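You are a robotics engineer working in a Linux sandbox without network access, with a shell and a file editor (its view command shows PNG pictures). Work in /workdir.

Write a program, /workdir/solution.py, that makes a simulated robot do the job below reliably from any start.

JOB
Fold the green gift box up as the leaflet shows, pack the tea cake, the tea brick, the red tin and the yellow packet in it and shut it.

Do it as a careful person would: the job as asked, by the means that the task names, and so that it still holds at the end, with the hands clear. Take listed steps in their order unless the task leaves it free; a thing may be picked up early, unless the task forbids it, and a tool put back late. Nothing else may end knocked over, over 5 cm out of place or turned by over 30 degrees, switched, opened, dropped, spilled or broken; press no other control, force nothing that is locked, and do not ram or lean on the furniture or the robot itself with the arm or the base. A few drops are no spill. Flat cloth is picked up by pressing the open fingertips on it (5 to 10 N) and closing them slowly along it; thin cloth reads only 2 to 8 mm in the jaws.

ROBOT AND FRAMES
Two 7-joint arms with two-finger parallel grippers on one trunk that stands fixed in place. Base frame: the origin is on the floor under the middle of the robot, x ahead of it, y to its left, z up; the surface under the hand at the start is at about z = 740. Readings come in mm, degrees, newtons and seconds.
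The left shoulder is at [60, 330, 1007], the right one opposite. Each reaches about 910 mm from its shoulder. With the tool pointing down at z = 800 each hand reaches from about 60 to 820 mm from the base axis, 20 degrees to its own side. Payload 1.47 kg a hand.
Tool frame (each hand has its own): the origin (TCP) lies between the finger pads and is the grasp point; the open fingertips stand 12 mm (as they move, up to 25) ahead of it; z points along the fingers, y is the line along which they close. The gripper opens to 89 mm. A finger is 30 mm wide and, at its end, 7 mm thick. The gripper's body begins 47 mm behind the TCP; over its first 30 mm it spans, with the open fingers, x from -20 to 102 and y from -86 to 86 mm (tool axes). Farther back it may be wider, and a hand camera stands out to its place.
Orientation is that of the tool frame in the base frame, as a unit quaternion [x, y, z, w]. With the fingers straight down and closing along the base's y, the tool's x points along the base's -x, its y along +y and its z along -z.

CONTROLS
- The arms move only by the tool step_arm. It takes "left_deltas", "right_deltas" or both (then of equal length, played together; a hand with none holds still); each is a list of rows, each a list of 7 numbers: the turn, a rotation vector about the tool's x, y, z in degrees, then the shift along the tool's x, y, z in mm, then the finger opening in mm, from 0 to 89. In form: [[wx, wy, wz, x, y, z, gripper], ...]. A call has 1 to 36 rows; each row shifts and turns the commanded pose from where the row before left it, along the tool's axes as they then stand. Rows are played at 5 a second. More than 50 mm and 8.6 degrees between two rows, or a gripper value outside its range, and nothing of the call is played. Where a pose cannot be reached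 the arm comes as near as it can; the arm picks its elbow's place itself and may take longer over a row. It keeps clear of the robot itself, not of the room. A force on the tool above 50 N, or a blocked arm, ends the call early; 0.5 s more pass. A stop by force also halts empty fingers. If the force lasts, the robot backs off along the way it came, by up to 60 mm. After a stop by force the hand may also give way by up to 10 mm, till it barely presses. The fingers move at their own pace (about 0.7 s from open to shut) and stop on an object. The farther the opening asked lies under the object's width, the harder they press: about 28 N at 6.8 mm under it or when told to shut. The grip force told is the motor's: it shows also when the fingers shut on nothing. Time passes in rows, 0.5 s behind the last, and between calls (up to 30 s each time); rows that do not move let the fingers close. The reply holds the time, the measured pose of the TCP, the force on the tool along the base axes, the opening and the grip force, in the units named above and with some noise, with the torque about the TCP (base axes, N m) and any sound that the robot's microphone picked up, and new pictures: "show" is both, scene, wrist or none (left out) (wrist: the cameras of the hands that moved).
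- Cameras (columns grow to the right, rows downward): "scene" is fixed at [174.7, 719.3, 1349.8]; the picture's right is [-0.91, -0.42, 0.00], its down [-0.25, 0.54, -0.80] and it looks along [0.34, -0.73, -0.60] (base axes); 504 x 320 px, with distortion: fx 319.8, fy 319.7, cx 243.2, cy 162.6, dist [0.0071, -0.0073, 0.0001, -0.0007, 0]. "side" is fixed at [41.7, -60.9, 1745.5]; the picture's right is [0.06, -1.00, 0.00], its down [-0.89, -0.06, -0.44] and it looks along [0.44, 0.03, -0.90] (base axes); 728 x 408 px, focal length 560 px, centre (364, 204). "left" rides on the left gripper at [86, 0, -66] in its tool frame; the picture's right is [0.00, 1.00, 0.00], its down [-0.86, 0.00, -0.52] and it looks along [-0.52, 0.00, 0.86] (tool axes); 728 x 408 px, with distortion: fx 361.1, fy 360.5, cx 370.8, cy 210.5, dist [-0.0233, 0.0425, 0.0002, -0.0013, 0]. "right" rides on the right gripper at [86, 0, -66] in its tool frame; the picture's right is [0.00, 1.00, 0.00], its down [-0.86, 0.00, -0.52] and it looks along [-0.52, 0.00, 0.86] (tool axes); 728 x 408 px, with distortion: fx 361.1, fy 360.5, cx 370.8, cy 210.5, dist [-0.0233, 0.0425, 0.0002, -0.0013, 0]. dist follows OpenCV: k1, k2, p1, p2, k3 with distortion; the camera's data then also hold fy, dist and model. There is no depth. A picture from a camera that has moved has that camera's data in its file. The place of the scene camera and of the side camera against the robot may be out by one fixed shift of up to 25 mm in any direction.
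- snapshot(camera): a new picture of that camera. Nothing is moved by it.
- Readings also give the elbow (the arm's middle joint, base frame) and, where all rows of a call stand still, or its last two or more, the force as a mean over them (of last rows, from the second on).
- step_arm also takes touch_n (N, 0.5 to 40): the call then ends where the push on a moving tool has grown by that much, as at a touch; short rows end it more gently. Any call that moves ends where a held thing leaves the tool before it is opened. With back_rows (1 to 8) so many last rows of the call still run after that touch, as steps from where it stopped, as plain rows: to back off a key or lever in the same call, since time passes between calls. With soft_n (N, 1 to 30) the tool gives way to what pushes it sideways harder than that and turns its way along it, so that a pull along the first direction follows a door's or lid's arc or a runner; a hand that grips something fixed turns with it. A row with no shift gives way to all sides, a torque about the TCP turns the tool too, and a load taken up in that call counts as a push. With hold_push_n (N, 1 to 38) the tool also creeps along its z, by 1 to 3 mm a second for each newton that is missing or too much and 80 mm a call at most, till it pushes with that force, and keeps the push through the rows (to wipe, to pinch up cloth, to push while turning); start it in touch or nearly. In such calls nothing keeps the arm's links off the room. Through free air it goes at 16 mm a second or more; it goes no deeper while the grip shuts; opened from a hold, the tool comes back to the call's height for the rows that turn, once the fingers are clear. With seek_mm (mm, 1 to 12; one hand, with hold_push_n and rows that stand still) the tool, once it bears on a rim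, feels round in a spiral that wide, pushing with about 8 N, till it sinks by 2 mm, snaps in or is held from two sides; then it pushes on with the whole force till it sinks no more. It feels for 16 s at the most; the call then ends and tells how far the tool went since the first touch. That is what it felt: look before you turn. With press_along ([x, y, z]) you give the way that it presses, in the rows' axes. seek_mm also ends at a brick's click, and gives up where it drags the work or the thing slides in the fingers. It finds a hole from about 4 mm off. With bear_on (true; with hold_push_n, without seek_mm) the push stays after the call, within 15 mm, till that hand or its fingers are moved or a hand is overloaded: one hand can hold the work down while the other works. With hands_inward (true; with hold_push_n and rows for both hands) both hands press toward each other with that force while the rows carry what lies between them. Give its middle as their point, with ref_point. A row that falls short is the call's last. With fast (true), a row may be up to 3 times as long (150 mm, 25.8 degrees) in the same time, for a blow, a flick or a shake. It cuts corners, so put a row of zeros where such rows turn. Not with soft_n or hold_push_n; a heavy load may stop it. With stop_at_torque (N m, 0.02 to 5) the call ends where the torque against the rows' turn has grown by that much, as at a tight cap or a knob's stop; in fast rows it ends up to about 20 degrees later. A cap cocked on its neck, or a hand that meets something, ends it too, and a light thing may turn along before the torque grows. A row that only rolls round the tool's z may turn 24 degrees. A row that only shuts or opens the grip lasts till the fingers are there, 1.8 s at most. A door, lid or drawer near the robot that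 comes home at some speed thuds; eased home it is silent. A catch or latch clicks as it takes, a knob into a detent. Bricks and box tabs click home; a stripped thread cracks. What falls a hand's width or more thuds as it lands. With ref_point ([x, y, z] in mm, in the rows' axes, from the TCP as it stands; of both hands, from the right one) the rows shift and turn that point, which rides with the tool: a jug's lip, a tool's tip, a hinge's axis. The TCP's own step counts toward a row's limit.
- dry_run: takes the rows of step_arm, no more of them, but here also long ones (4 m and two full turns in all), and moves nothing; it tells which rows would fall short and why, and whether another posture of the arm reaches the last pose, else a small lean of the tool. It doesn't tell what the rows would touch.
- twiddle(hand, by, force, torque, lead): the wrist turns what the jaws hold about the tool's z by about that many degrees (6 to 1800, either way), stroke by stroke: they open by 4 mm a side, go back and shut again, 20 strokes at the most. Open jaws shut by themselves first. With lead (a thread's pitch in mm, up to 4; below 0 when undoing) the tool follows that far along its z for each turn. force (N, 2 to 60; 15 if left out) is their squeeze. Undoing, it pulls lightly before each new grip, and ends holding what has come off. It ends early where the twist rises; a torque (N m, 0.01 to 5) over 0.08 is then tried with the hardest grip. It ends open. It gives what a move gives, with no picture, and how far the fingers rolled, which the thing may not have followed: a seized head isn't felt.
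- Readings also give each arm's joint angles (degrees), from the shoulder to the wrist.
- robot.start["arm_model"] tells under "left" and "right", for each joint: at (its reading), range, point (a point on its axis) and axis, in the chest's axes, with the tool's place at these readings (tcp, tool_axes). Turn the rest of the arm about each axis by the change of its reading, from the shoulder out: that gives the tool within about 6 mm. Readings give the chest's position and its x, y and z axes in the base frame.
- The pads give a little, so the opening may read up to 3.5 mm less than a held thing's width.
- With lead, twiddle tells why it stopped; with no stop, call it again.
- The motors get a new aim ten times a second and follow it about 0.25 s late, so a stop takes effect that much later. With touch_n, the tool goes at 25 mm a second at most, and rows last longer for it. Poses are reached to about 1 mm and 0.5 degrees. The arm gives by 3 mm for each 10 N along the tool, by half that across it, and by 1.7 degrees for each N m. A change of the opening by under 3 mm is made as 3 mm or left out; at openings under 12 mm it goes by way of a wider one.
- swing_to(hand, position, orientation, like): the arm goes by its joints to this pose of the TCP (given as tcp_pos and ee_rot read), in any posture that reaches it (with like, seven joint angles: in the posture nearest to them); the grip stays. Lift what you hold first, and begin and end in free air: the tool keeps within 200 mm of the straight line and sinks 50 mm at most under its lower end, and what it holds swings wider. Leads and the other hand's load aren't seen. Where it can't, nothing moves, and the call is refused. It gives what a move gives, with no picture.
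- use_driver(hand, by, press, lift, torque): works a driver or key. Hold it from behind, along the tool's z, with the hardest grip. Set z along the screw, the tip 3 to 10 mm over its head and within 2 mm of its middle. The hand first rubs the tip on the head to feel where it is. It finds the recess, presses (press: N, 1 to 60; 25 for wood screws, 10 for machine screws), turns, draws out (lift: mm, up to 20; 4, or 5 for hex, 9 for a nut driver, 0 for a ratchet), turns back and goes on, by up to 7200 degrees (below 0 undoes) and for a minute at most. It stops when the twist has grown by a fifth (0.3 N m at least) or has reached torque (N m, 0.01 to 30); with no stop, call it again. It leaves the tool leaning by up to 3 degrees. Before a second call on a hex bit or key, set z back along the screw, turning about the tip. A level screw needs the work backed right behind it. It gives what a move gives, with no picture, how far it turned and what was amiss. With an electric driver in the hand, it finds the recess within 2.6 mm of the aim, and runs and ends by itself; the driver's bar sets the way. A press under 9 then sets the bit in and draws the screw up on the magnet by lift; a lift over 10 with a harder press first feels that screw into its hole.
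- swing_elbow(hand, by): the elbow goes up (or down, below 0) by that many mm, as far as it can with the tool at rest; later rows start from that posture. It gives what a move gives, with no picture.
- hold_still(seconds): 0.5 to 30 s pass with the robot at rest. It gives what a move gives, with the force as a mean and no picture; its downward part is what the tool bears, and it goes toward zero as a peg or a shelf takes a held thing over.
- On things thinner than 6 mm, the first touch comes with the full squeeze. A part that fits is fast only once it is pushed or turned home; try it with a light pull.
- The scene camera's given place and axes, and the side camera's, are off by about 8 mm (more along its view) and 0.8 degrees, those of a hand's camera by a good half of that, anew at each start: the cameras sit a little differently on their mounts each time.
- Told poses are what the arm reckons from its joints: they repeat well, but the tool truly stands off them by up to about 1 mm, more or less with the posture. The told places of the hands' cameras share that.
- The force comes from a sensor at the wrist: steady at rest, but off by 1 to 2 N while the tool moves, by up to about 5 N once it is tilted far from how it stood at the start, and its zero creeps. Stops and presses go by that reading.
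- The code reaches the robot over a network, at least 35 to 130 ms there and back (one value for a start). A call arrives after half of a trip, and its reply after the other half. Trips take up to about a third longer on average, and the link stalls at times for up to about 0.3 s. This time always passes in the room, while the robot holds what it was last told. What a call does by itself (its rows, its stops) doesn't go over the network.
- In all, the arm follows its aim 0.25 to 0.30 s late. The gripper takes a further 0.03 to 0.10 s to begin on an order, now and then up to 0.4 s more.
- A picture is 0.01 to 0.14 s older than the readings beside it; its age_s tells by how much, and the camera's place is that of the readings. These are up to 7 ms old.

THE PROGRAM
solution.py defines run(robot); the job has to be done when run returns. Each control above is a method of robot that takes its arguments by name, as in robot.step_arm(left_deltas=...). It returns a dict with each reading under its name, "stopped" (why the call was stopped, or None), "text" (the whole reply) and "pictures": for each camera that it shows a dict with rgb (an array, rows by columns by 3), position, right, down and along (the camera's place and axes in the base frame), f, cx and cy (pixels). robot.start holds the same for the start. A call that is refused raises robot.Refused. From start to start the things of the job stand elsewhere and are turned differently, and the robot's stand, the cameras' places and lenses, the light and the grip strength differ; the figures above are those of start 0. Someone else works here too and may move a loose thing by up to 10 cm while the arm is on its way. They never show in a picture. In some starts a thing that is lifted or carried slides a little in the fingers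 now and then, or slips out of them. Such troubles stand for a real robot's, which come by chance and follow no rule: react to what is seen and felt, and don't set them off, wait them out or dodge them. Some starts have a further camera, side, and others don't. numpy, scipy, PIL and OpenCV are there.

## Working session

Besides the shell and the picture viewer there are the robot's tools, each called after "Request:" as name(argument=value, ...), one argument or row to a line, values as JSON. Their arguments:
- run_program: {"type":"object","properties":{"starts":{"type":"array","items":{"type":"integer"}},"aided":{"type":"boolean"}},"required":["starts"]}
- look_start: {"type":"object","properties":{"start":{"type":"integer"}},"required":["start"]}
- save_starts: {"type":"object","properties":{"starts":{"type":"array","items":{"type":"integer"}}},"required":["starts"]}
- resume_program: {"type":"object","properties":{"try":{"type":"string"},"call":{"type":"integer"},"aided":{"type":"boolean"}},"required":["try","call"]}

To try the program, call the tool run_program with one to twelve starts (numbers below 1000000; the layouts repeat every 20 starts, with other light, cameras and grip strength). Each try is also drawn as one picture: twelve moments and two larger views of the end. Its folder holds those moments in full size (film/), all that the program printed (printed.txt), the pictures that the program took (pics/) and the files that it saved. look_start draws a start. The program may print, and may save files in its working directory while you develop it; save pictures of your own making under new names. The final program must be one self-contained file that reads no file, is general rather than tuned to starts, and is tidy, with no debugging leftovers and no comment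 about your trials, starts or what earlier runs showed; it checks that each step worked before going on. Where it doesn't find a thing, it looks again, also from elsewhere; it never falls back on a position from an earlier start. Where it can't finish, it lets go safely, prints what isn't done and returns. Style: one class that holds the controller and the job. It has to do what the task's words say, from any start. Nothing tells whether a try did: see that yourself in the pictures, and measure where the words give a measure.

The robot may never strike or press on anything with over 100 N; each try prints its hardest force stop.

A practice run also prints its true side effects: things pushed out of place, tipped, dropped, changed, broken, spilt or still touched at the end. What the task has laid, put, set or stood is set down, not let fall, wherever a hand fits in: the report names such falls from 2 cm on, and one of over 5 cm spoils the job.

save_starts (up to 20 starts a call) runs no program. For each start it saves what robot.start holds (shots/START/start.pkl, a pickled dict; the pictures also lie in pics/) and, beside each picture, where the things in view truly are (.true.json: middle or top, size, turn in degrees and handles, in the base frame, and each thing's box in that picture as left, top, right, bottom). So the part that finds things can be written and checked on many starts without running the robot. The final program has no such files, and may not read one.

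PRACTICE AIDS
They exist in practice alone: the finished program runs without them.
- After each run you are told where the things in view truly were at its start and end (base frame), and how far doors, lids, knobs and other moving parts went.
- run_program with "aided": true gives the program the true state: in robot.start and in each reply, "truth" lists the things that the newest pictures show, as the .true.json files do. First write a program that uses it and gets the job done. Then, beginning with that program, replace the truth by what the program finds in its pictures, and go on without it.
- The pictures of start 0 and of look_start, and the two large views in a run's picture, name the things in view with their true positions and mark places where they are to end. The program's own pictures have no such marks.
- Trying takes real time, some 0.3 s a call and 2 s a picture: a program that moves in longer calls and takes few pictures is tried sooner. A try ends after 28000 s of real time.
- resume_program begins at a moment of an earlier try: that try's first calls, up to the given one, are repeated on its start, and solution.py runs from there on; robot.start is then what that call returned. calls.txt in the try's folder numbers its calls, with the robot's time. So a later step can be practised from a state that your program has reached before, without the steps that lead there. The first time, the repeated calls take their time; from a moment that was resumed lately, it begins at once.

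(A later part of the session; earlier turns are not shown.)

```bash
cd /workdir && cat src/28_hold.py src/30_fold.py
```

```text
    # ---- holding and sliding the box

    @staticmethod
    def pressing(spot, away, lean, lift=0.0):
        """Open fingertips on the card at a spot, or so high over it, with the hand leaning one way."""
        return Pose(spot + (15 * sind(lean) + lift) * Z, aim(-cosd(lean) * Z - sind(lean) * away, away), 60)

    def stand_over(self, spot):
        """Brings the handier hand to 30 mm over a spot."""
        ways = [[self.pressing(spot, turn(Z, -self.yaw) @ -X, lean, lift) for lift in (30, -10)] for lean in (0, 12, 24)]
        plan, _ = self.best_plan(ways, handicap=4)
        return self.travel(plan), plan.start

    def press(self, hand, down, force):
        """Sets a hovering hand on the card and pushes with a force (box frame)."""
        self.move(hand, [down._replace(tip=down.tip + 8 * Z)], step=25)
        self.move(hand, [down._replace(tip=down.tip + lift) for lift in (3 * Z, self.give(hand, force))], step=4)
        self.rep('press', [hand], []) #D
        if self.state["stopped"] or self.force(hand)[2] < -0.4 * force[2]:
            raise Failure("the box is not under the hand as it should be")

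    def hold_down(self, choices, force, push):
        """One hand presses the card to the table while the other goes to its work; gives that hand and its way's label.

        A choice holds a spot to press on, the way that the hand may lean and the other hand's ways.
        The pressing hand also braces against a push.
        """
        (holder, worker), (down, label) = self.best_pair([
            ([(self.pressing(spot, away, lean), [self.pressing(spot, away, lean, lift) for lift in (70, 0)]) for lean in (15, 30, 0)], ways)
            for spot, away, ways in choices])
        self.confirm(self.travel(holder))
        self.press(holder.hand, down, -force * Z - push / 2)
        self.confirm(self.travel(worker, alone=False))
        return worker.hand, label

    def let_go(self, hand):
        now = self.pose(hand, aimed=False)
        self.move(hand, [now, Pose(now.tip + 70 * Z, now.axes, min(now.gap + 4, 89))], step=25)

    def slid(self, points, slide, share=1.0):
        """Where points of the box come to (base frame) when it is slid by x and y and turned about its middle."""
        middle = self.to_base([0, 68, 0])
        return (self.to_base(points) - middle) @ turn(Z, share * slide[2]).T + middle + share * np.array([*slide[:2], 0])

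    def best_slide(self):
        """The least slide that brings every flap within easy reach and clear of the leaflet, with the box on the table."""
        edges = np.array([flap.crease + flap.length * flap.out for flap in (*SIDES, *WINGS, TUCK, INNER)] + [(x, y, 0) for x in (-125, 125) for y in (-115, 115)])
        body = np.array([(x, y, 0) for x in (-85, 85) for y in (-85, 240)])
        shoulders = np.array([self.chain[hand]["points"][0, :2] for hand in HANDS])

        def cost(slide):
            points = self.slid(edges, slide)
            reach = np.linalg.norm(points[:, None, :2] - shoulders, axis=2).min(axis=1)
            faults = [reach.max() - 665, 300 - reach.min(), 235 - points[:, 0].min(), 55 - self.from_leaflet(points).min(),
                      3 * (abs(wrap(self.yaw + slide[2], 180)) - 28), 2 * (self.table_edge + 15 - self.slid(body, slide)[:, 0].min())]
            return 10 * np.maximum(faults, 0).sum() + np.hypot(*slide[:2]) + 4 * abs(slide[2])

        return min(product(range(-210, 100, 15), range(-60, 61, 30), range(-30, 31, 5)), key=cost)

    def slide_box(self, slide):
        """Slides the flat blank under both hands."""
        toward = turn(Z, -self.yaw) @ -X

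        def way(y, lean):
            down = self.pressing(np.array([0, y, CARD]) + 25 * toward, toward, lean)
            return [down._replace(tip=down.tip + 70 * Z)] + [Pose(self.to_box(self.slid(down.tip, slide, share)), turn(Z, share * slide[2]) @ down.axes, down.gap)
                                                            for share in np.linspace(0, 1, 5)]

        plans, ways = self.best_pair([[[(way(y, lean),) * 2 for lean in (0, 12, 24)] for y in (-20, 205)]])
        for plan, way in zip(plans, ways):
            self.confirm(self.travel(plan, alone=plan is plans[0]))
            self.press(plan.hand, way[1], -12 * Z)
        self.move_both({plan.hand: [pose._replace(tip=pose.tip + self.give(plan.hand, -12 * Z)) for pose in way[2:]]
                        for plan, way in zip(plans, ways)}, step=8, swing=2)
        for hand in HANDS:
            self.let_go(hand)
        origin = self.slid(np.zeros(3), slide)
        self.expect({"x": origin[0], "y": origin[1], "yaw": self.yaw + slide[2]})

    def make_room(self):
        """Sets teas aside that lie in the way of the blank or of the fingers, and slides the blank to where it can be folded."""
        slide = self.best_slide()
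        log("slide", slide) #D
        swept = np.vstack([self.slid(self.corners, slide, share) for share in np.linspace(0, 1, 8)])[:, :2]
        fingers = self.slid(np.array([flap.crease + (flap.length + 14) * flap.out + along * np.cross(flap.out, Z)
                                      for flap in (*SIDES, *WINGS, TUCK, INNER) for along in (-25, 0, 25)]), slide)[:, :2]

        def room(spots):
            return np.minimum(cdist(spots, swept).min(axis=1) - 44, cdist(spots, fingers).min(axis=1) - 56)

        for tea in TEAS:
            if tea.name in self.teas and room([self.teas[tea.name].spot])[0] < 0:
                spots = self.teas[tea.name].spot + np.array(list(product(range(-200, 201, 10), repeat=2)))
                others = [seen.spot for name, seen in self.teas.items() if name != tea.name] + [self.box_middle()]
                spare = np.min([room(spots) - 30, cdist(spots, others).min(axis=1) - 105, spots[:, 0] - self.table_edge - 70, 560 - np.abs(spots[:, 1]),
                                self.from_leaflet(np.c_[spots, np.full(len(spots), self.table)]) - 110], axis=0)
                aside = spots[np.argmin(cdist(spots, [self.teas[tea.name].spot])[:, 0] - 10 * np.minimum(spare, 0))]
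                self.carry(tea, self.to_box([*aside, self.table]), 30, None)
        if any(slide):
            self.slide_box(slide)

    # ---- folding

    @staticmethod
    def at_edge(flap, angle, lean, gap, below=0.0, offset=0.0):
        """An open hand, leaning outward, whose outer finger meets a flap with its pad so far past the edge."""
        radial, normal = cosd(angle) * flap.out + sind(angle) * Z, cosd(angle) * Z - sind(angle) * flap.out
        along, across = -sind(lean) * flap.out - cosd(lean) * Z, cosd(lean) * flap.out - sind(lean) * Z
        edge = flap.crease + flap.length * radial - (1.5 if below else 0.7) * normal
        corner = edge + below * (along if angle + lean < 90 else -radial)
        return Pose(corner - across * gap / 2 + offset, aim(along, np.cross(flap.out, Z)), gap)

    def on_edge(self, hand, flap, angle, lean, gap, below, inward, upward):
        """The same, pushing toward the crease and round it with these forces."""
        force = upward * (cosd(angle) * Z - sind(angle) * flap.out) - inward * (cosd(angle) * flap.out + sind(angle) * Z)
        return self.at_edge(flap, angle, lean, gap, below, self.give(hand, force) + 0.1 * (force @ flap.out) * flap.out)

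    @staticmethod
    def strokes(flap, lean):
        """Steps (see on_edge) that lift a flap off the table by its edge, and then bend it over by its face."""
        gap = min(flap.length + 8, 56)
        lift = ((0, np.degrees(3.6 / gap), gap, 0, 18, -2), (8, -3, gap, 0, 21, 2), (16, -2, gap + 4, 0, 24, 4),
                (25, 3, gap + 4, 0, 21, 4), (35, 8, gap + 4, 0, 19, 4), (45, 13, gap + 4, 0, 18, 4))
        bend = ((15, 6, gap, 10, 3, 0), (25, 8, gap, 10, 7, 2), (35, 10, 40, 10, 8, 4), (50, 12, 32, 10, 6, 4), (65, 12, 24, 10, 5, 3),
                *((angle, 12 + (lean - 12) * share, 17, 11, 0, 4 + 2 * share)
                  for angle, share in zip(np.linspace(78, OVERFOLD, 6), (0.2, 0.5, 0.8, 1, 1, 1))))
        return lift, bend

    def outline(self, flap, lean):
        lift, bend = self.strokes(flap, lean)
        return [self.at_edge(flap, 0, 6, lift[0][2], 0, 15 * flap.out + 50 * Z)] + [self.at_edge(flap, *step[:4]) for step in lift + bend]

    def raise_flap(self, flap):
        """Holds the box down with one hand, while the other raises a flap from the table and creases it."""
        def ways(offset):
            shifted = flap._replace(crease=flap.crease + offset)
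            return [((shifted, lean), self.outline(shifted, lean)) for lean in (16, 5, 27)]

        middle, along = np.array([*flap.crease[:2], CARD]), np.cross(flap.out, Z)
        hand, (flap, lean) = self.hold_down([(middle - 113 * flap.out, -flap.out, ways(0))] + [
            (middle - 98 * flap.out + 44 * way, way, ways(-24 * way)) for way in (along, -along)], 38, -18 * flap.out)
        (lift, bend), angle = self.strokes(flap, lean), self.folds[flap.name]
        gap = lift[0][2]
        if angle < 14:
            self.move(hand, [self.at_edge(flap, 0, 6, gap, 0, 7 * flap.out + up * Z) for up in (4, 4, -1.5, -1.5)])
            self.move(hand, [self.at_edge(flap, 0, 6, gap, 0, -1.5 * Z), self.on_edge(hand, flap, 0, 6, gap, 0, 16, -5)], step=4)
            self.rep('preload', [hand], [flap.name]) #D
            self.move(hand, [self.on_edge(hand, flap, *step) for step in lift], step=4, swing=4)
            self.rep('first', [hand], [flap.name]) #D
            self.move(hand, [self.on_edge(hand, flap, 30, 8, gap + 4, 0, 3, 0), self.at_edge(flap, 20, 6, gap + 4, 0, 12 * flap.out)], step=8)
        else:
            self.move(hand, [self.at_edge(flap, *bend[0][:4], 10 * flap.out + 45 * Z)])
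        self.move(hand, [self.at_edge(flap, *bend[0][:4], 10 * flap.out)], step=8)
        self.move(hand, [self.on_edge(hand, flap, *step) for step in bend], step=6, swing=4)
        self.rep('second', [hand], [flap.name]) #D
        self.state = self.robot.hold_still(seconds=25)
        self.move(hand, [self.at_edge(flap, *step[:4]) for step in bend[:4:-1]] + [self.at_edge(flap, 66, 8, 30, 10, up * Z) for up in (0, 40)], step=12)
        self.let_go(OTHER[hand])
        self.expect({flap.name: 80})

    @staticmethod
    def ear_way(side, end, wall, overfold):
        """Way points for shut fingers to push an ear in; side and end are signs along x and y, wall is the side's angle."""
        up, inward = cosd(wall) * side * X + sind(wall) * Z, cosd(wall) * Z - sind(wall) * side * X

        def pose(angle, clear=0.0, rise=0.0):
            along, normal = cosd(angle) * end * Y + sind(angle) * inward, cosd(angle) * inward - sind(angle) * end * Y
            roll = np.clip(angle, 45, 135) - 90
            facing = cosd(roll) * side * X + sind(roll) * end * Y
            tip = np.array([side * 86.5, end * 78.2, 1.5]) + 18 * up + 36 * along - (9 + clear) * normal
            return Pose(tip + rise * Z, aim(-Z, side * facing), 0)

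        return [pose(0, 26, 50), pose(0, 26), *(pose(angle) for angle in np.linspace(0, overfold, 10)), pose(110), pose(76, 6), pose(76, 6, 55)]

    def fold_ears(self, end):
        """Turns in the two ears at the front (-1) or the back (1), as far as they aren't yet."""
        ears = {f"{name} {'back' if end > 0 else 'front'} ear": (side, self.folds[name + " side"]) for name, side in (("right", 1), ("left", -1))}
        overfold = 147 if end > 0 else 138
        ways = {name: self.ear_way(side, end, wall, overfold + 8 * (self.folds[name] > 45)) for name, (side, wall) in ears.items()
                if self.folds[name] < LEAST_FOLD[name]}
        hand, _ = self.hold_down([(np.array([0, -105 * end, CARD]), -end * Y, [(None, sum(ways.values(), []))])], 25, 0 * Y)
        for name, way in ways.items():
            self.move(hand, way[:2])
            self.move(hand, way[2:-3], step=12)
            self.rep('over', [hand], [name]) #D
            self.state = self.robot.hold_still(seconds=6)
            self.move(hand, way[-3:], step=20)
            self.expect({name: 90})
        self.let_go(OTHER[hand])

    @staticmethod
    def rolling(wall, bend):
        """The inner finger pushes the inner wall, ever nearer its edge, while the outer one stays outside the front wall.

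        wall is the front wall's angle, bend that of the two creases along its top together.
        """
        def way(angle):
            return sind(angle) * Z - cosd(angle) * Y

        radius = np.interp(bend, [100, 150], [34, 43])
        pad = (FRONT.crease + 47.1 * way(wall) + 6.7 * way(wall + min(0.8 * bend, 97)) + radius * way(wall + bend)
               + 4.5 * way(wall + bend - 90) - 3 * (Y + Z))
        gap = 46 if bend < 110 else pad[1] - FRONT.crease[1] + CARD / 2
        return Pose(pad - gap / 2 * Y, aim(-Z, -X), gap)

    def fold_front(self):
        gap = 56
        lift = [(angle, lean, gap, 0, push, 2 * (angle > 0)) for angle, lean, push in
                ((0, 3.7, 18), (6, -1, 20), (14, -1, 22), (25, 4, 22), (35, 9, 20), (45, 15, 20), (56, 22, 20))]
        bend = [self.at_edge(FRONT._replace(length=chord), angle, 12, 40, 11) for angle, chord in
                ((9, 108), (9, 97), (14, 94), (22, 92), (35, 90), (55, 89), (75, 89))]
        push = [self.rolling(wall, bend) for wall, bend in ((22, 22), (35, 28), (50, 32), (65, 36), (80, 40), (90, 45))]
        roll = [self.rolling(90, angle) for angle in (60, 75, 90, 104, 116, 128, 140, 150)]
        outline = [self.at_edge(INNER, 0, 6, gap, 0, 50 * Z - 15 * Y)] + [self.at_edge(INNER, *step[:4]) for step in lift] + bend + push + roll
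        hand, _ = self.hold_down([(np.array([0, 45, CARD]), Y, [(None, outline)])], 35, 18 * Y)
        names = ['front', 'top', 'inner'] #D
        self.move(hand, [self.at_edge(INNER, 0, 6, gap, 0, -7 * Y + up * Z) for up in (4, 4, -1.5, -1.5)])
        self.move(hand, [self.at_edge(INNER, 0, 6, gap, 0, -1.5 * Z), self.on_edge(hand, INNER, 0, 6, gap, 0, 16, -5)], step=4)
        self.rep('preload', [hand], names) #D
        self.move(hand, [self.on_edge(hand, INNER, *step) for step in lift], step=3, swing=4)
        self.rep('first', [hand], names) #D
        self.move(hand, [self.on_edge(hand, INNER, 40, 14, gap, 0, 3, 0), self.at_edge(INNER, 25, 10, gap, 0, -14 * Y), bend[0]], step=10)
        self.move(hand, bend[1:], step=8)
        self.rep('second', [hand], names) #D
        outside = push[0]._replace(tip=push[0].tip - 25 * Y - 8 * Z)
        self.move(hand, [bend[-2], bend[-2]._replace(tip=bend[-2].tip + 40 * Z - 15 * Y), outside._replace(tip=outside.tip + 70 * Z), outside], step=25)
        self.rep('outside', [hand], names) #D
        self.move(hand, push, step=10)
        self.move(hand, roll, step=4)
        self.rep('roll', [hand], names) #D
        self.move(hand, [Pose(np.array([0, -83.1 + max(gap, 10) / 2, 6]), roll[0].axes, gap) for gap in (26, 26, 20, 20, 14, 14, 0, 0, 0, 0)])
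        self.rep('clamp', [hand], names) #D
        self.shift(hand, 3 * Z, gap=30)
        self.shift(hand, 70 * Z)
        self.let_go(OTHER[hand])
        self.expect({"front": 90, "top": 80, "inner": 98, "right side": 89, "left side": 89, "right front ear": 90, "left front ear": 90})
```

```bash
cd /workdir && cat src/40_pack.py src/50_shut.py src/60_job.py src/90_dev.py
```

```text
    # ---- packing

    def grasps(self, tea):
        """Upright hand poses, at a tea's foot, that take it by its width; first those that leave the fingers the most room."""
        seen = self.teas[tea.name]
        others = np.array([[*other.spot, self.table] for name, other in self.teas.items() if name != tea.name]).reshape(-1, 3)
        raised = self.corners[self.corners[:, 2] > 2 * CARD]
        found = []
        for roll in np.arange(0, 180, tea.symmetry or 45):
            pose = Pose(self.to_box([*seen.spot, self.table]), aim(-Z, turn(Z, seen.heading + roll - self.yaw) @ X), tea.width + 24)
            fingers = [(pose.tip + side * (pose.gap / 2 + 4) * pose.axes[:, 1])[:2] for side in (1, -1)]
            found.append((min(cdist(fingers, self.to_box(others)[:, :2]).min(initial=99) - 30, cdist(fingers, raised[:, :2]).min(initial=99)), pose))
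        most = max(room for room, _ in found)
        return [pose for room, pose in found if room >= min(most, 22)]

    def carry(self, tea, spot, height, facings):
        """Takes a tea at a height to a spot (box frame) and sets it down, facing one of some ways or as it was."""
        if tea.name not in self.teas:
            self.find_tea(tea)
        grip, ways = tea.width - 5, []
        for taken, facing, lean in product(self.grasps(tea), facings or [None], (0, 20)):
            put = Pose(spot, taken.axes if facing is None else aim(-Z, facing), grip)
            tilt = turn(taken.axes[:, 1], lean * np.sign((turn(Z, self.yaw) @ taken.axes)[0, 0]))
            taken, put = taken._replace(axes=tilt @ taken.axes), put._replace(axes=put.axes @ taken.axes.T @ tilt @ taken.axes)
            depth = 3 + 15 * sind(lean)
            ways.append((lean, [taken._replace(tip=taken.tip + 75 * Z), taken._replace(tip=taken.tip + depth * Z), Pose(taken.tip + (height + depth) * Z, taken.axes, grip),
                                put._replace(tip=spot + (height + depth) * Z), put._replace(tip=spot + depth * Z)]))
        try:
            ways = [way for lean, way in ways if not lean], [way for lean, way in ways if lean]
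            plan, index = self.best_plan(ways[0])
            _, down, up, over, placed = ways[0][index]
        except Failure:
            plan, index = self.best_plan(ways[1])
            _, down, up, over, placed = ways[1][index]
        hand, before = self.travel(plan), self.teas.pop(tea.name)
        if not self.spot_tea(tea, [self.sight(hand)], before.spot, (90, 90), 1):
            raise Failure(f"the {tea.name} is no longer where it was")
        seen = self.teas[tea.name]
        shift = np.append((turn(Z, -self.yaw) @ [*(seen.spot - before.spot), 0])[:2], 0)
        spin = turn(Z, wrap(seen.heading - before.heading, tea.symmetry) if tea.symmetry else 0)
        if np.linalg.norm(shift) > 15:
            raise Failure(f"the {tea.name} has moved")
        down, up = (Pose(pose.tip + shift, spin @ pose.axes, pose.gap) for pose in (down, up))
        self.move(hand, [down._replace(tip=down.tip + 30 * Z)] * 2)
        if not self.move(hand, [down], step=5, touch_n=6):
            raise Failure(f"the fingers met something at the {tea.name}")
        self.move(hand, [down._replace(gap=grip)] * 4)
        self.rep('grip', [hand], []) #D
        del self.teas[tea.name]

        def holding():
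            return abs(self.width(hand) - tea.width + 1) < 3.2

        if not holding():
            self.shift(hand, 0, gap=down.gap)
            raise Failure(f"the {tea.name} is not between the fingers")
        if not self.move(hand, [up, over, over, placed._replace(tip=placed.tip + 14 * Z)], step=30, carrying=True) or not holding():
            raise Failure(f"the {tea.name} slipped out")
        self.move(hand, [placed._replace(tip=placed.tip - 2 * Z)], step=2, touch_n=3, carrying=True)
        self.rep('down', [hand], []) #D
        self.shift(hand, 0, gap=tea.width + 8)
        self.shift(hand, 70 * Z, step=25)
        self.teas[tea.name] = seen._replace(spot=self.to_base(spot)[:2], heading=seen.heading + np.degrees(Rotation.from_matrix(placed.axes @ down.axes.T).as_rotvec()[2]))

    def pack(self, tea):
        self.carry(tea, np.array([*tea.place, CARD]), 70, (Y, -Y))

    def packed(self, tea, sights):
        return self.spot_tea(tea, sights, self.origin, (80, 80), 1.5) and np.linalg.norm(self.to_box([*self.teas[tea.name].spot, 0])[:2] - tea.place) < 14

    # ---- shutting

    @staticmethod
    def on_lid(back, lid, along, off=0.0):
        """A point so far along the lid and so far off its inner side, with the back wall and the lid at these angles from the table."""
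        return (np.array([0, 81.6, 1.5]) + 47 * np.array([0, cosd(back), sind(back)])
                + along * np.array([0, cosd(lid), sind(lid)]) + off * np.array([0, -sind(lid), cosd(lid)]))

    @staticmethod
    def shoehorn(lean, x=0.0, offset=0.0):
        """Fingertips on the front wall's top, leaning outward, with their narrow sides just inside the wall."""
        axes = aim(sind(lean) * Y - cosd(lean) * Z, -Y)
        return Pose(np.array([x, -82.5, WALL]) + 3 * axes[:, 0] + offset, axes, 36)

    def behind_lid(self, back, lid, radius, lean=30, clear=0.0):
        """Fingers, leaning back, whose narrow sides or tips touch the lid's outer face so far from its hinge."""
        axes, outward = aim(-sind(lean) * Y - cosd(lean) * Z, Y), sind(lid) * Y - cosd(lid) * Z
        if lid + lean < 90:
            return Pose(self.on_lid(back, lid, LID + 1.5, -1.5) + (LID - radius) * axes[:, 2] + (15 + clear) * axes[:, 0], axes, 36)
        return Pose(self.on_lid(back, lid, radius, -1.5) + (15 * abs(outward @ axes[:, 0]) + clear) * outward, axes, 36)

    def wing_way(self, side):
        """Way points to take a wing by its faces and raise the lid and the back wall by it."""
        def pinch(angle, gap=0, out=0):
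            along = sind(angle - 32) * Y - cosd(angle - 32) * Z
            return Pose(self.on_lid(angle, angle, 85, 18) + side * 83 * X - out * along, aim(along, -Y), gap)

        return [pinch(0, 30, 55), pinch(0, 30), *(pinch(angle) for angle in (0, 12, 24, 36, 48, 60, 45, 30)), pinch(30, 30), pinch(30, 30, 55)]

    def shut(self):
        """Swings the lid over; the other hand holds the box by its front wall and guides the tuck flap in behind it."""
        names = ['back', 'lid', 'tuck'] #D
        outside = self.behind_lid(22, 22, 135, clear=22)
        over = [self.behind_lid(*step) for step in ((24, 24, 135), (38, 42, 133), (50, 59, 130), (65, 80, 120), (80, 100, 108), (90, 115, 100),
                                                    (90, 130, 100), (90, 143, 101), (90, 155, 102))]
        (holder, worker), (_, way) = self.best_pair([([(None, [self.shoehorn(22, 0, 70 * Z), self.shoehorn(22)])],
                                                      [(self.wing_way(side),) * 2 for side in (1, -1)])])
        other, hand = holder.hand, worker.hand
        self.confirm(self.travel(holder))
        self.press(other, self.shoehorn(22), -20 * Z)
        press = self.give(other, -20 * Z)
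        self.travel(worker, alone=False)
        self.move(hand, [way[1]] * 2 + [way[2]] * 4, step=25)
        self.rep('pinch', [hand, other], names) #D
        self.move(hand, way[3:8], step=20, carrying=True)
        self.rep('lift', [hand, other], names) #D
        self.move(hand, way[8:], step=25)
        self.rep('free', [hand, other], names) #D
        self.travel(self.best_plan([[outside._replace(tip=outside.tip + 70 * Z + 30 * Y), outside, *over]], [hand])[0], alone=False)
        self.move(hand, [outside], step=30)
        self.move(hand, over, step=15)
        self.rep('push', [hand], names) #D
        tucking = ((157, 12), (160, 4), (164, 0), (168, 0), (172, 0))
        self.move_both({hand: [self.behind_lid(90, lid, 103) for lid, _ in tucking],
                        other: [self.shoehorn(lean, 0, press) for _, lean in tucking]}, step=2, swing=2)
        self.rep('tuck', [hand, other], names) #D
        self.move(other, [self.shoehorn(12, 0, press), self.shoehorn(15, 0, 3 * Z), self.shoehorn(22, 0, 20 * Z - 20 * Y)._replace(gap=40)], step=10)
        self.move(hand, [self.behind_lid(90, lid, 103) for lid in (176, 180, 182)], step=3)
        self.rep('press', [hand], names) #D
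        self.state = self.robot.hold_still(seconds=30)
        self.shift(hand, 40 * Z, step=5)
        self.expect({"back": 90, "lid": 90, "tuck": 88, "right wing": 88, "left wing": 88})

    # ---- the job

    def insist(self, goal, step, done, creases=()):
        """Does a step and looks at what came of it, till the pictures show that it is done."""
        for _ in range(4):
            log("==", goal, "t=%.0f" % self.state["time_s"], "cpu=%.0f" % time.process_time()) #D
            try:
                step()
            except Failure as trouble:
                print(f"Trouble: {trouble}.")
                self.back_off()
            if done(self.look(*creases)):
                return
        raise Failure(f"could not {goal}")

    def fold(self, goal, step, creases, others=()):
        self.insist(goal, step, lambda _: all(self.folds[name] >= LEAST_FOLD[name] for name in creases), (*creases, *others))

    def back_off(self):
        for hand in HANDS:
            if self.pose(hand).tip[2] < 150:
                self.let_go(hand)

    def work(self):
        self.survey()
        self.insist("make room", self.make_room, lambda _: np.linalg.norm(self.best_slide()) < 20)
        for flap in SIDES:
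            self.fold(f"raise the {flap.name}", lambda: self.raise_flap(flap), [flap.name])
        for end, name in ((1, "back"), (-1, "front")):
            self.fold(f"turn the {name} ears in", lambda: self.fold_ears(end), [f"right {name} ear", f"left {name} ear"])
        self.fold("roll the front wall over", self.fold_front, ["front"], ["top", "inner"])
        for flap in (*WINGS, TUCK):
            self.fold(f"raise the lid's {flap.name}", lambda: self.raise_flap(flap), [flap.name])
        for tea in TEAS:
            self.insist(f"pack the {tea.name}", lambda: self.pack(tea), lambda sights: self.packed(tea, sights))
        self.fold("shut the lid", self.shut, ["back", "lid"])

    def rep(self, m, hands, names): #D
        snd = [l for l in self.state.get('text', '').split('\n') if 'sound' in l or 'click' in l.lower() or 'heard' in l] #D
        a = truth(self, self.state) #D
        if names and DEEP: a = see(self, quiet=True) #D
        log(' ', m, *[f"{h[0]} {self.pose(h, False).tip} F{self.force(h)} g{self.width(h)}" for h in hands], *[f"{n}={a[n]:.0f}" for n in names if n in a], *(['box %.0f %.0f %.0f %.0f %.0f' % a['box']] if 'box' in a else []), *snd) #D

    def compare_truth(self, m, sights, v): #D
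        a = self.__dict__.get('ang', {}) #D
        b = a.get('box', (self.origin[0], self.origin[1], 0, self.yaw)) #D
        log(' ', m, 'mis %.3f' % self.misfit(sights, v), 'vs truth %.1f %.1f %.1f' % (v['x'] - b[0], v['y'] - b[1], wrap(v['yaw'] - b[3])), 'vs last %.1f %.1f %.1f' % (v['x'] - self.origin[0], v['y'] - self.origin[1], v['yaw'] - self.yaw), #D
            *[f"{''.join(w[0] for w in n.split()) if ' ' in n else n}={v[n]:.0f}" + (f"/{a[n]:.0f}" if n in a else "") for n in self.folds if m == 'look' and (abs(v[n]) > 1 or abs(a.get(n, 0)) > 2)]) #D

    def compare_tea(self, tea, seen): #D
        t = self.__dict__.get('tr', {}).get(tea.name) #D
        log(' ', tea.name, '%.2f' % seen.score, seen.spot - (t['centre'][:2] if t else 0), round(wrap(seen.heading - (t['yaw'] if t else 0), tea.symmetry)) if tea.symmetry else '') #D
```

```bash
cd /workdir && cut -c1-260 runs/043_start44/printed.txt | head -230
```

```text
plan left 25 False 0
plan right 25 False 0
plan left 22 False 1
plan left 22 False 2
plan right 22 False 1
plan right 23 False 2
plan left 24 True 0
calibrate 0.0019 0.0019
  tea cake 0.76 [-4. -1.] 
  tea brick 0.33 [-1. -3.] -3
  red tin 0.49 [1. 4.] 
  yellow packet 0.51 [ 0. -4.] 0
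survey 740.3 346 Match(score=0.8943305611610413, spot=array([842,  24]), heading=6.0) {'left': array([-4.1,  4.1, -0.4, -0.3, -0.3, -0.3]), 'right': array([ 2. , -6.1, 10.1, -0.2, -0.2, -0.1])}
plan left 23 False 1
plan right 23 False 1
  look mis 0.002 vs truth -0.4 0.2 -0.4 vs last -0.6 0.7 0.0
== make room t=88 cpu=31
slide (-120, 0, 0)
plan right 24 False 1
  yellow packet 0.62 [-5.  6.] 0
  grip r [209.8 190.7   2.9] F[-0.3  0.  -0.5] g50.0 box 626 -6 741 -158 0
  down r [254.7 291.4   0.7] F[-0.5  0.2 -0.4] g50.0 box 626 -6 741 -158 0
pair 30 ('left', 24, 24, 81, 0, 0, 0)
  hover mis 0.004 vs truth -1.1 1.5 -0.9 vs last -0.8 1.3 -0.5
  press l [ 23.5 -30.2   2.5] F[ 1.  -1.4 12.1] g61.2 box 626 -6 741 -158 0
  hover mis 0.003 vs truth 3.6 -2.0 -1.2 vs last 4.0 -2.2 -0.8
  press r [ 23.9 196.2   3.2] F[-0.3  0.1 10.7] g60.5 box 626 -6 741 -158 0
CUT [] stopped in row 4 (right hand): the held thing left the tool; the commanded pose is now the measured one
plan left 24 False 0
plan right 23 False 0
  look mis 0.002 vs truth -0.2 -0.7 -0.1 vs last 24.2 -2.9 -1.7
== raise the right side t=145 cpu=38
pair 26 ('left', 23, 24, 31, 0, 1, 0)
  hover mis 0.002 vs truth -1.4 1.0 -0.0 vs last -1.1 1.7 0.0
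  press l [-24.6  -1.2   8.1] F[-3.5 -4.4 37.9] g64.4 box 530 -8 741 -160 0
  hover mis 0.009 vs truth 2.4 -0.2 0.0 vs last 2.6 0.5 0.1
  preload r [103.7  -0.4   2.8] F[10.  -1.7  2. ] g57.7 right side=0 box 530 -9 741 -160 0
  first r [84.2  1.9 39.9] F[-0.1  0.1  0. ] g59.8 right side=0 box 530 -9 741 -160 0
  second r [51.4  0.1 29.8] F[-0.3  0.4  0.3] g16.8 right side=0 box 530 -9 741 -160 0
plan left 23 False 0
plan right 23 False 0
  look mis 0.002 vs truth -0.6 -0.6 0.1 vs last -0.3 0.1 0.2
== raise the right side t=226 cpu=44
pair 26 ('left', 23, 24, 31, 0, 1, 0)
  hover mis 0.002 vs truth -0.8 1.3 -0.1 vs last -0.2 1.9 -0.1
  press l [-25.1  -1.5   8.1] F[-2.8 -5.1 38.2] g64.8 box 530 -8 741 -160 0
  hover mis 0.009 vs truth 2.0 0.9 0.0 vs last 2.5 1.4 -0.0
  preload r [103.6   0.1   2.8] F[ 9.7 -0.3  1.2] g57.7 right side=0 box 530 -9 741 -160 0
  first r [83.9  1.4 40. ] F[-0.6  0.3 -0.2] g59.1 right side=4 box 530 -9 741 -160 0
  second r [51.3 -0.2 32.8] F[1.3 0.9 4.1] g17.1 right side=129 box 533 -8 741 -160 0
plan left 23 False 0
plan right 23 False 0
  look mis 0.002 vs truth -0.8 -0.6 -0.1 vs last 2.8 -0.0 -0.2 rs=77/77
== raise the left side t=308 cpu=50
pair 27 ('right', 24, 24, 31, 0, 1, 0)
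  hover mis 0.004 vs truth -1.4 -0.6 -0.1 vs last -0.6 0.0 0.1
  press r [26.1  1.1  9.2] F[ 3.5  0.8 34.9] g64.0 box 533 -8 741 -160 0
  hover mis 0.002 vs truth -1.2 0.6 0.1 vs last -0.4 1.2 0.2
  preload l [-104.     0.6    2.1] F[-13.9  -0.7   4.5] g58.8 left side=0 box 533 -8 741 -160 0
  first l [-88.5   0.7  37.5] F[-14.6   3.4   6.8] g62.6 left side=43 box 531 -9 741 -160 0
  second l [-53.   -0.6  28.8] F[-5.1 -0.3  1.8] g17.8 left side=134 box 531 -9 741 -160 0
plan left 24 False 0
arrived left [0.4 0.9 1.4]
plan right 24 False 0
  look mis 0.001 vs truth 1.1 -1.8 -0.4 vs last -0.1 -2.2 -0.2 rs=77/77 ls=81/134
== turn the back ears in t=390 cpu=56
pair 27 ('left', 22, 23, 66, 0, 1, 0)
posture left [-13.9   0.1  13.9   0.4  -2.5  -1.1   1.3]
  hover mis 0.002 vs truth 0.6 2.4 -0.2 vs last -0.4 4.2 0.2
  press l [   1.1 -104.9    9.4] F[ 0.5  0.5 24.5] g62.3 box 531 -9 741 -160 0
  hover mis 0.000 vs truth 0.8 -2.0 -0.2 vs last -0.3 -0.2 0.1
  over r [63.4 52.2 25.6] F[-0.3  0.2  0.4] g0.0 right back ear=149 box 531 -9 742 -160 0
  over r [-63.   52.1  24.4] F[ 0.6 -0.   0.3] g0.0 left back ear=149 box 531 -9 742 -160 0
plan left 22 False 0
plan right 23 False 0
  look mis 0.001 vs truth 0.0 -1.5 -0.3 vs last -1.0 0.3 0.1 rs=71/71 ls=72/71 rbe=88/87 lbe=85/87
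== turn the back ears in t=465 cpu=63
pair 28 ('left', 22, 24, 74, 0, 0, 0)
posture left [-11.5   0.2  11.3   0.2  -3.1  -0.5   1.8]
  hover mis 0.006 vs truth -1.1 2.6 -0.3 vs last -1.2 4.1 -0.0
  press l [   1.6 -105.3    5.7] F[ 1.6  0.7 21.3] g62.3 box 531 -9 742 -160 0
arrived right [ 0.6 -0.1  1.6]
  hover mis 0.003 vs truth 0.7 -0.8 -0.0 vs last 0.7 0.7 0.2
  over r [-69.5  48.8  25.3] F[ 0.7 -0.2 -0.1] g0.0 left back ear=157 box 531 -9 742 -160 0
plan left 22 False 0
plan right 24 False 0
  look mis 0.002 vs truth 0.1 -0.3 -0.2 vs last -0.9 1.2 0.1 rs=71/71 ls=67/68 rbe=87/87 lbe=93/157
== turn the front ears in t=522 cpu=70
pair 27 ('right', 22, 22, 71, 0, 1, 0)
  hover mis 0.004 vs truth 0.2 -1.0 -0.4 vs last 0.0 -0.7 -0.2
  press r [  2.3 104.2   9.5] F[ 3.1 -0.3 25.4] g61.9 box 530 -9 741 -160 0
  hover mis 0.004 vs truth 0.6 -0.3 -0.5 vs last 0.5 0.0 -0.4
  over l [ 62.6 -56.9  28.3] F[-0.4 -0.8  0.2] g0.0 right front ear=143 box 530 -9 741 -160 0
  over l [-64.8 -56.7  29. ] F[ 0.2 -0.5 -0.1] g0.0 left front ear=145 box 531 -9 743 -160 1
plan left 23 False 0
plan right 22 False 0
  look mis 0.002 vs truth 0.2 -0.4 -0.2 vs last 0.1 -0.1 -0.0 rs=68/68 ls=70/70 rfe=84/84 lfe=84/84 rbe=87/86 lbe=93/93
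== roll the front wall over t=597 cpu=78
pair 25 ('right', 22, 23, 37, 0, 1, 0)
  hover mis 0.004 vs truth 1.4 -2.1 -0.9 vs last 1.2 -1.7 -0.7
  press r [ 2.8 43.8  8.7] F[ 4.6  6.6 34.1] g63.7 box 536 -7 741 -160 0
arrived left [1.7 0.  0.1]
  hover mis 0.003 vs truth -1.8 -0.7 -0.7 vs last 4.0 1.7 0.5
  preload l [   0.2 -151.1    2.7] F[ -3.1 -12.7   1.5] g58.1 front=-0 top=1 inner=-0 box 536 -7 741 -159 0
  first l [   0.9 -135.7   46.5] F[ -1.1 -10.3   6.2] g58.1 front=-0 top=19 inner=34 box 536 -7 741 -159 0
  second l [ -0.7 -84.9  82.1] F[ 0.2 -2.9  2.5] g40.2 front=54 top=19 inner=30 box 537 -7 741 -159 0
  outside l [   1.1 -208.9   32.8] F[ 0.2 -0.2  0.8] g45.8 front=22 top=7 inner=14 box 537 -7 741 -159 0
  roll l [ -3.9 -66.   23.7] F[ 2.5 -7.9 23.1] g35.7 front=105 top=19 inner=47 box 537 -6 741 -159 0
  clamp l [ -4.6 -68.8  21.2] F[-1.3  3.5 19.6] g33.9 front=105 top=21 inner=50 box 537 -6 741 -159 0
CUT [] stopped in row 1 (left hand): the held thing left the tool; the commanded pose is now the measured one
plan left 23 False 0
plan right 22 False 1
  look mis 0.003 vs truth 2.5 0.1 -0.3 vs last 14.3 -12.6 0.9 front=51/105 top=56/10 inner=96/27 rs=91/67 ls=76/67 rfe=90/146 lfe=92/146 rbe=86/82 lbe=94/93
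== roll the front wall over t=677 cpu=88
pair 25 ('right', 22, 23, 37, 0, 1, 0)
  hover mis 0.028 vs truth -1.9 1.5 0.5 vs last -4.5 1.4 0.8
  press r [ 2.8 43.8  8.7] F[ 5.7  6.  34.8] g63.7 box 550 -19 741 -158 0
posture left [-11.4   0.5  11.2  -0.2  -3.6  -0.2   2.5]
  hover mis 0.004 vs truth -14.4 -7.2 -2.7 vs last -9.0 -3.3 -1.4
  preload l [   2.5 -143.6    3.8] F[-0.5 -0.4  0.1] g56.0 front=80 top=10 inner=29 box 550 -18 741 -158 0
  first l [   4.5 -129.8   44. ] F[-0.5 -0.4 -0.2] g56.0 front=74 top=10 inner=27 box 550 -18 741 -158 0
  second l [ -0.3 -84.4  80.1] F[-0.4 -1.3  0.1] g39.5 front=90 top=11 inner=29 box 551 -18 741 -158 0
  outside l [  -0.2 -208.7   33.2] F[-0.4 -0.6  0.2] g45.8 front=60 top=10 inner=27 box 551 -18 741 -158 0
  roll l [ -4.6 -65.9  22.5] F[-0.1 -7.  22.4] g36.8 front=108 top=17 inner=46 box 551 -18 741 -158 0
  clamp l [ -4.5 -70.   19.8] F[-2.8  2.9 18.5] g33.9 front=108 top=21 inner=50 box 551 -18 741 -158 0
CUT [] stopped in row 1 (left hand): the held thing left the tool; the commanded pose is now the measured one
plan left 23 False 0
plan right 22 False 2
  look mis 0.002 vs truth 3.0 0.2 -0.6 vs last 13.5 -4.9 0.6 front=49/108 top=57/10 inner=87/29 rs=94/64 ls=75/62 rfe=90/89 lfe=96/148 rbe=86/80 lbe=93/93
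== roll the front wall over t=758 cpu=98
pair 25 ('right', 22, 23, 37, 0, 1, 0)
  hover mis 0.027 vs truth -1.0 -0.7 -1.6 vs last -4.0 -0.9 -1.0
  press r [ 3.2 43.6  8.7] F[ 4.8  7.1 34. ] g63.3 box 563 -24 741 -157 0
posture left [-10.3   0.3  10.1  -0.1  -3.9  -0.    2.9]
  hover mis 0.004 vs truth -11.0 -5.6 -4.5 vs last -6.0 -2.8 -2.9
  preload l [   2.7 -143.2    4.8] F[ 0.1 -0.4 -0.1] g56.0 front=80 top=10 inner=30 box 563 -24 741 -157 0
  first l [   4.  -129.5   43.9] F[-0.3  0.2  0.1] g56.0 front=73 top=10 inner=29 box 563 -23 741 -157 0
  second l [ -0.7 -84.5  80.2] F[-0.3 -1.  -0.3] g39.5 front=89 top=10 inner=30 box 563 -23 741 -157 0
  outside l [  -0.3 -208.7   33.3] F[-0.4 -0.3 -0.1] g45.8 front=63 top=10 inner=29 box 563 -23 741 -157 0
  roll l [ -4.9 -66.4  23. ] F[ 2.6 -7.1 22.6] g36.0 front=107 top=16 inner=48 box 563 -23 741 -157 0
  clamp l [ -4.9 -69.6  20.2] F[-2.   4.3 18.2] g33.9 front=107 top=20 inner=52 box 563 -23 741 -157 0
CUT [] stopped in row 1 (left hand): the held thing left the tool; the commanded pose is now the measured one
plan left 23 False 1
plan right 22 False 2
  look mis 0.008 vs truth 1.7 0.1 -0.3 vs last 9.7 -3.1 1.3 front=56/63 top=33/10 inner=120/30 rs=90/66 ls=77/66 rfe=90/89 lfe=90/89 rbe=84/80 lbe=94/93
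== roll the front wall over t=832 cpu=108
pair 25 ('right', 22, 23, 37, 0, 1, 0)
  hover mis 0.026 vs truth -3.6 0.8 0.6 vs last -5.3 0.8 0.9
  press r [ 2.6 43.3  8.7] F[ 5.4  5.6 35.2] g64.0 box 573 -28 741 -156 0
  hover mis 0.004 vs truth -11.4 -3.0 -6.6 vs last -6.1 -0.1 -5.3
Trouble: the box has moved.
plan left 23 False 1
plan right 22 False 2
  look mis 0.010 vs truth -5.3 -1.6 1.5 vs last -0.0 0.3 2.8 front=56/62 top=32/10 inner=111/30 rs=81/66 ls=73/78 rfe=90/89 lfe=89/89 rbe=87/80 lbe=92/93
FAILED could not roll the front wall over
end t=877 cpu=118
```

```bash
cd /workdir && ls runs | tail -50 && ls bak/src_041 && cat bak/src_041/30_fold.py
```

```text
003_start0
004_start0
005_start0
006_start0
007_start0
008_start0
009_start0
010_start0
011_start0
012_start0
013_start0
014_start0
015_start0
016_start0
017_start0
018_start0
019_start0
020_start0
021_start0
022_start0
023_start0
024_start0
025_start0
026_start0
026_start13
026_start3
027_start0
028_start0
029_start0
030_start0
031_start0
032_start0
033_start0
034_start0
035_start0
036_start0
037_start0
038_start0
039_start0
040_start0
041_start0
042_start20
042_start22
042_start24
042_start26
042_start31
042_start34
042_start37
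042_start38
043_start44
00_head.py
05_dev.py
10_const.py
20_arm.py
30_fold.py
40_pack.py
50_shut.py
90_dev.py

    # ---- folding

    @staticmethod
    def at_edge(flap, angle, lean, gap, below=0.0, offset=0.0):
        """An open hand, leaning outward, whose outer finger meets a flap with its pad so far past the edge."""
        radial, normal = cosd(angle) * flap.out + sind(angle) * Z, cosd(angle) * Z - sind(angle) * flap.out
        along, across = -sind(lean) * flap.out - cosd(lean) * Z, cosd(lean) * flap.out - sind(lean) * Z
        edge = flap.crease + flap.length * radial - (1.5 if below else 0.7) * normal
        corner = edge + below * (along if angle + lean < 90 else -radial)
        return Pose(corner - across * gap / 2 + offset, aim(along, np.cross(flap.out, Z)), gap)

    def on_edge(self, hand, flap, angle, lean, gap, below, inward, upward):
        """The same, pushing toward the crease and round it with these forces."""
        force = upward * (cosd(angle) * Z - sind(angle) * flap.out) - inward * (cosd(angle) * flap.out + sind(angle) * Z)
        return self.at_edge(flap, angle, lean, gap, below, self.give(hand, force) + 0.1 * (force @ flap.out) * flap.out)

    @staticmethod
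    def strokes(flap, lean):
        """Steps (see on_edge) that lift a flap off the table by its edge, and then bend it over by its face."""
        gap = min(flap.length + 8, 56)
        lift = ((0, np.degrees(3.6 / gap), gap, 0, 18, -2), (8, -3, gap, 0, 21, 2), (16, -2, gap + 4, 0, 24, 4),
                (25, 3, gap + 4, 0, 21, 4), (35, 8, gap + 4, 0, 19, 4), (45, 13, gap + 4, 0, 18, 4))
        bend = ((15, 6, gap, 10, 3, 0), (25, 8, gap, 10, 7, 2), (35, 10, 40, 10, 8, 4), (50, 12, 32, 10, 6, 4), (65, 12, 24, 10, 5, 3),
                *((angle, 12 + (lean - 12) * share, 17, 11, 0, 4 + 2 * share)
                  for angle, share in zip(np.linspace(78, OVERFOLD, 6), (0.2, 0.5, 0.8, 1, 1, 1))))
        return lift, bend

    def outline(self, flap, lean):
        lift, bend = self.strokes(flap, lean)
        return [self.at_edge(flap, 0, 6, lift[0][2], 0, 15 * flap.out + 50 * Z)] + [self.at_edge(flap, *step[:4]) for step in lift + bend]

    def bend_up(self, work, seconds):
        """Each hand raises its flap from the table and creases it; work maps a hand to its flap and its last lean."""
        def each(way, **options):
            self.move_both({hand: way(hand, flap, *self.strokes(flap, lean)) for hand, (flap, lean) in work.items()}, **options)

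        names = [f.name for f, _ in work.values()] #D
        each(lambda hand, flap, lift, bend: [self.at_edge(flap, 0, 6, lift[0][2], 0, 7 * flap.out + up * Z) for up in (4, 4, -1.5, -1.5)])
        each(lambda hand, flap, lift, bend: [self.at_edge(flap, 0, 6, lift[0][2], 0, -1.5 * Z), self.on_edge(hand, flap, 0, 6, lift[0][2], 0, 16, -5)], step=4)
        self.rep('preload', work, names) #D
        each(lambda hand, flap, lift, bend: [self.on_edge(hand, flap, *step) for step in lift], step=4, swing=4)
        self.rep('first', work, names) #D
        each(lambda hand, flap, lift, bend: [self.on_edge(hand, flap, 30, 8, lift[-1][2], 0, 3, 0), self.at_edge(flap, 20, 6, lift[-1][2], 0, 12 * flap.out),
                                             self.at_edge(flap, *bend[0][:4], 10 * flap.out)], step=8)
        each(lambda hand, flap, lift, bend: [self.on_edge(hand, flap, *step) for step in bend], step=6, swing=4)
        self.rep('second', work, names) #D
        self.state = self.robot.hold_still(seconds=seconds)
        self.rep('held', work, names) #D
        each(lambda hand, flap, lift, bend: [self.at_edge(flap, *step[:4]) for step in bend[:4:-1]]
             + [self.at_edge(flap, 66, 8, 30, 10, up * Z) for up in (0, 40)], step=12)
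        self.rep('free', work, names) #D

    def squeeze_up(self, flaps, seconds):
        """Raises two opposite flaps by pushing them toward each other."""
        leans = (18, 8, 28, 0, 36)
        plans, picks = self.best_pair(*([self.outline(flap, lean) for lean in leans] for flap in flaps), handicap=1)
        self.bend_up({self.travel(plan, alone=plan is plans[0]): (flap, leans[pick]) for plan, flap, pick in zip(plans, flaps, picks)}, seconds)

    def hold_down(self, spot, away, force, ways):
        """One hand presses the card to the table at a spot while the other goes to where one of the ways begins."""
        stances = [aim(-cosd(lean) * Z - sind(lean) * away, away) for lean in (0, 15, 30)]
        poses = [[Pose(spot + (15 * abs(axes[2, 0]) + lift) * Z, axes, 60) for lift in (60, 0)] for axes in stances]
        (holder, worker), (stance, index) = self.best_pair(poses, ways, handicap=1)
        hand, down = self.travel(holder), poses[stance][1]
        self.move(hand, [down._replace(tip=down.tip + 8 * Z)])
        self.move(hand, [down._replace(tip=down.tip + lift) for lift in (3 * Z, self.give(hand, -force * (Z + away / 4)))], step=4)
        self.rep('holding', [hand], []) #D
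        return self.travel(worker, alone=False), index

    def let_go(self, hand):
        now = self.pose(hand, aimed=False)
        self.move(hand, [now, Pose(now.tip + 70 * Z, now.axes, now.gap + 4)], step=25)

    @staticmethod
    def ear_way(side, end, wall):
        """Way points for shut fingers to push an ear in; side and end are signs along x and y, wall is the side's angle."""
        up, inward = cosd(wall) * side * X + sind(wall) * Z, cosd(wall) * Z - sind(wall) * side * X

        def pose(angle, clear=0.0, rise=0.0):
            along, normal = cosd(angle) * end * Y + sind(angle) * inward, cosd(angle) * inward - sind(angle) * end * Y
            roll = np.clip(angle, 45, 135) - 90
            facing = cosd(roll) * side * X + sind(roll) * end * Y
            tip = np.array([side * 86.5, end * 78.2, 1.5]) + 18 * up + 36 * along - (9 + clear) * normal
            return Pose(tip + rise * Z, aim(-Z, side * facing), 0)

        return [pose(0, 26, 50), pose(0, 26), *(pose(angle) for angle in np.linspace(0, 152, 10)), pose(110), pose(76, 6), pose(76, 6, 55)]

    def fold_ears(self, end, walls):
        ways = [self.ear_way(side, end, wall) for side, wall in zip((1, -1), walls)]
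        hand, _ = self.hold_down(np.array([0, 105 if end < 0 else -105, CARD]), -end * Y, 25, [ways[0] + ways[1]])
        for way, name in zip(ways, 'RL'):
            self.move(hand, way[:2])
            self.move(hand, way[2:-3], step=12)
            name += 'BF'[end < 0] + 'E' #D
            self.rep('over', [hand], [name, name[0] + 'S']) #D
            self.state = self.robot.hold_still(seconds=6)
            self.move(hand, way[-3:], step=20)
            self.rep('open', [hand], [name, name[0] + 'S']) #D
        self.let_go(OTHER[hand])

    @staticmethod
    def rolling(wall, bend):
        """The inner finger pushes the inner wall, ever nearer its edge, while the outer one stays outside the front wall.

        wall is the front wall's angle, bend that of the two creases along its top together.
        """
        def way(angle):
            return sind(angle) * Z - cosd(angle) * Y

        radius = np.interp(bend, [100, 150], [34, 43])
        pad = (FRONT.crease + 47.1 * way(wall) + 6.7 * way(wall + min(0.8 * bend, 97)) + radius * way(wall + bend)
               + 4.5 * way(wall + bend - 90) - 3 * (Y + Z))
        gap = 46 if bend < 110 else pad[1] - FRONT.crease[1] + CARD / 2
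        return Pose(pad - gap / 2 * Y, aim(-Z, -X), gap)

    def fold_front(self):
        gap = 56
        lift = [(angle, lean, gap, 0, push, 2 * (angle > 0)) for angle, lean, push in
                ((0, 3.7, 18), (6, -1, 20), (14, -1, 22), (25, 4, 22), (35, 9, 20), (45, 15, 20), (56, 22, 20))]
        bend = [self.at_edge(FRONT._replace(length=chord), angle, 12, 40, 11) for angle, chord in
                ((9, 108), (9, 97), (14, 94), (22, 92), (35, 90), (55, 89), (75, 89))]
        push = [self.rolling(wall, bend) for wall, bend in ((22, 22), (35, 28), (50, 32), (65, 36), (80, 40), (90, 45))]
        roll = [self.rolling(90, angle) for angle in (60, 75, 90, 104, 116, 128, 140, 150)]
        outline = [self.at_edge(INNER, 0, 6, gap, 0, 50 * Z - 15 * Y)] + [self.at_edge(INNER, *step[:4]) for step in lift] + bend + push + roll
        hand, _ = self.hold_down(np.array([0, 45, CARD]), Y, 35, [outline])
        names = ['FW', 'WT', 'IW', 'RS', 'LS', 'RFE', 'LFE'] #D
        self.move(hand, [self.at_edge(INNER, 0, 6, gap, 0, -7 * Y + up * Z) for up in (4, 4, -1.5, -1.5)])
        self.move(hand, [self.at_edge(INNER, 0, 6, gap, 0, -1.5 * Z), self.on_edge(hand, INNER, 0, 6, gap, 0, 16, -5)], step=4)
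        self.rep('preload', [hand], names) #D
        for i in range(0, 7, 2): #D
            self.move(hand, [self.on_edge(hand, INNER, *step) for step in lift[i:i + 2]], step=3, swing=4)
            self.rep('first', [hand], names) #D
        self.move(hand, [self.on_edge(hand, INNER, 40, 14, gap, 0, 3, 0), self.at_edge(INNER, 25, 10, gap, 0, -14 * Y), bend[0]], step=10)
        self.rep('free', [hand], names) #D
        for i in range(1, 7, 2): #D
            self.move(hand, bend[i:i + 2], step=8)
            self.rep('second', [hand], names) #D
        outside = push[0]._replace(tip=push[0].tip - 25 * Y - 8 * Z)
        self.move(hand, [bend[-2], bend[-2]._replace(tip=bend[-2].tip + 40 * Z - 15 * Y), outside._replace(tip=outside.tip + 70 * Z), outside], step=25)
        self.rep('outside', [hand], names) #D
        self.move(hand, push, step=10)
        self.rep('up', [hand], names) #D
        self.move(hand, roll, step=4)
        self.rep('roll', [hand], names) #D
        self.move(hand, [Pose(np.array([0, -83.1 + max(gap, 10) / 2, 6]), roll[0].axes, gap) for gap in (26, 26, 20, 20, 14, 14, 0, 0, 0, 0)])
        self.rep('clamp', [hand], names) #D
        self.shift(hand, 3 * Z, gap=30)
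        self.shift(hand, 70 * Z)
        self.let_go(OTHER[hand])

    def fold_tuck(self, seconds):
        leans = (15, 5, 25)
        hand, pick = self.hold_down(np.array([0, 168, CARD]), -Y, 38, [self.outline(TUCK, lean) for lean in leans])
        self.bend_up({hand: (TUCK, leans[pick])}, seconds)
        self.let_go(OTHER[hand])
```

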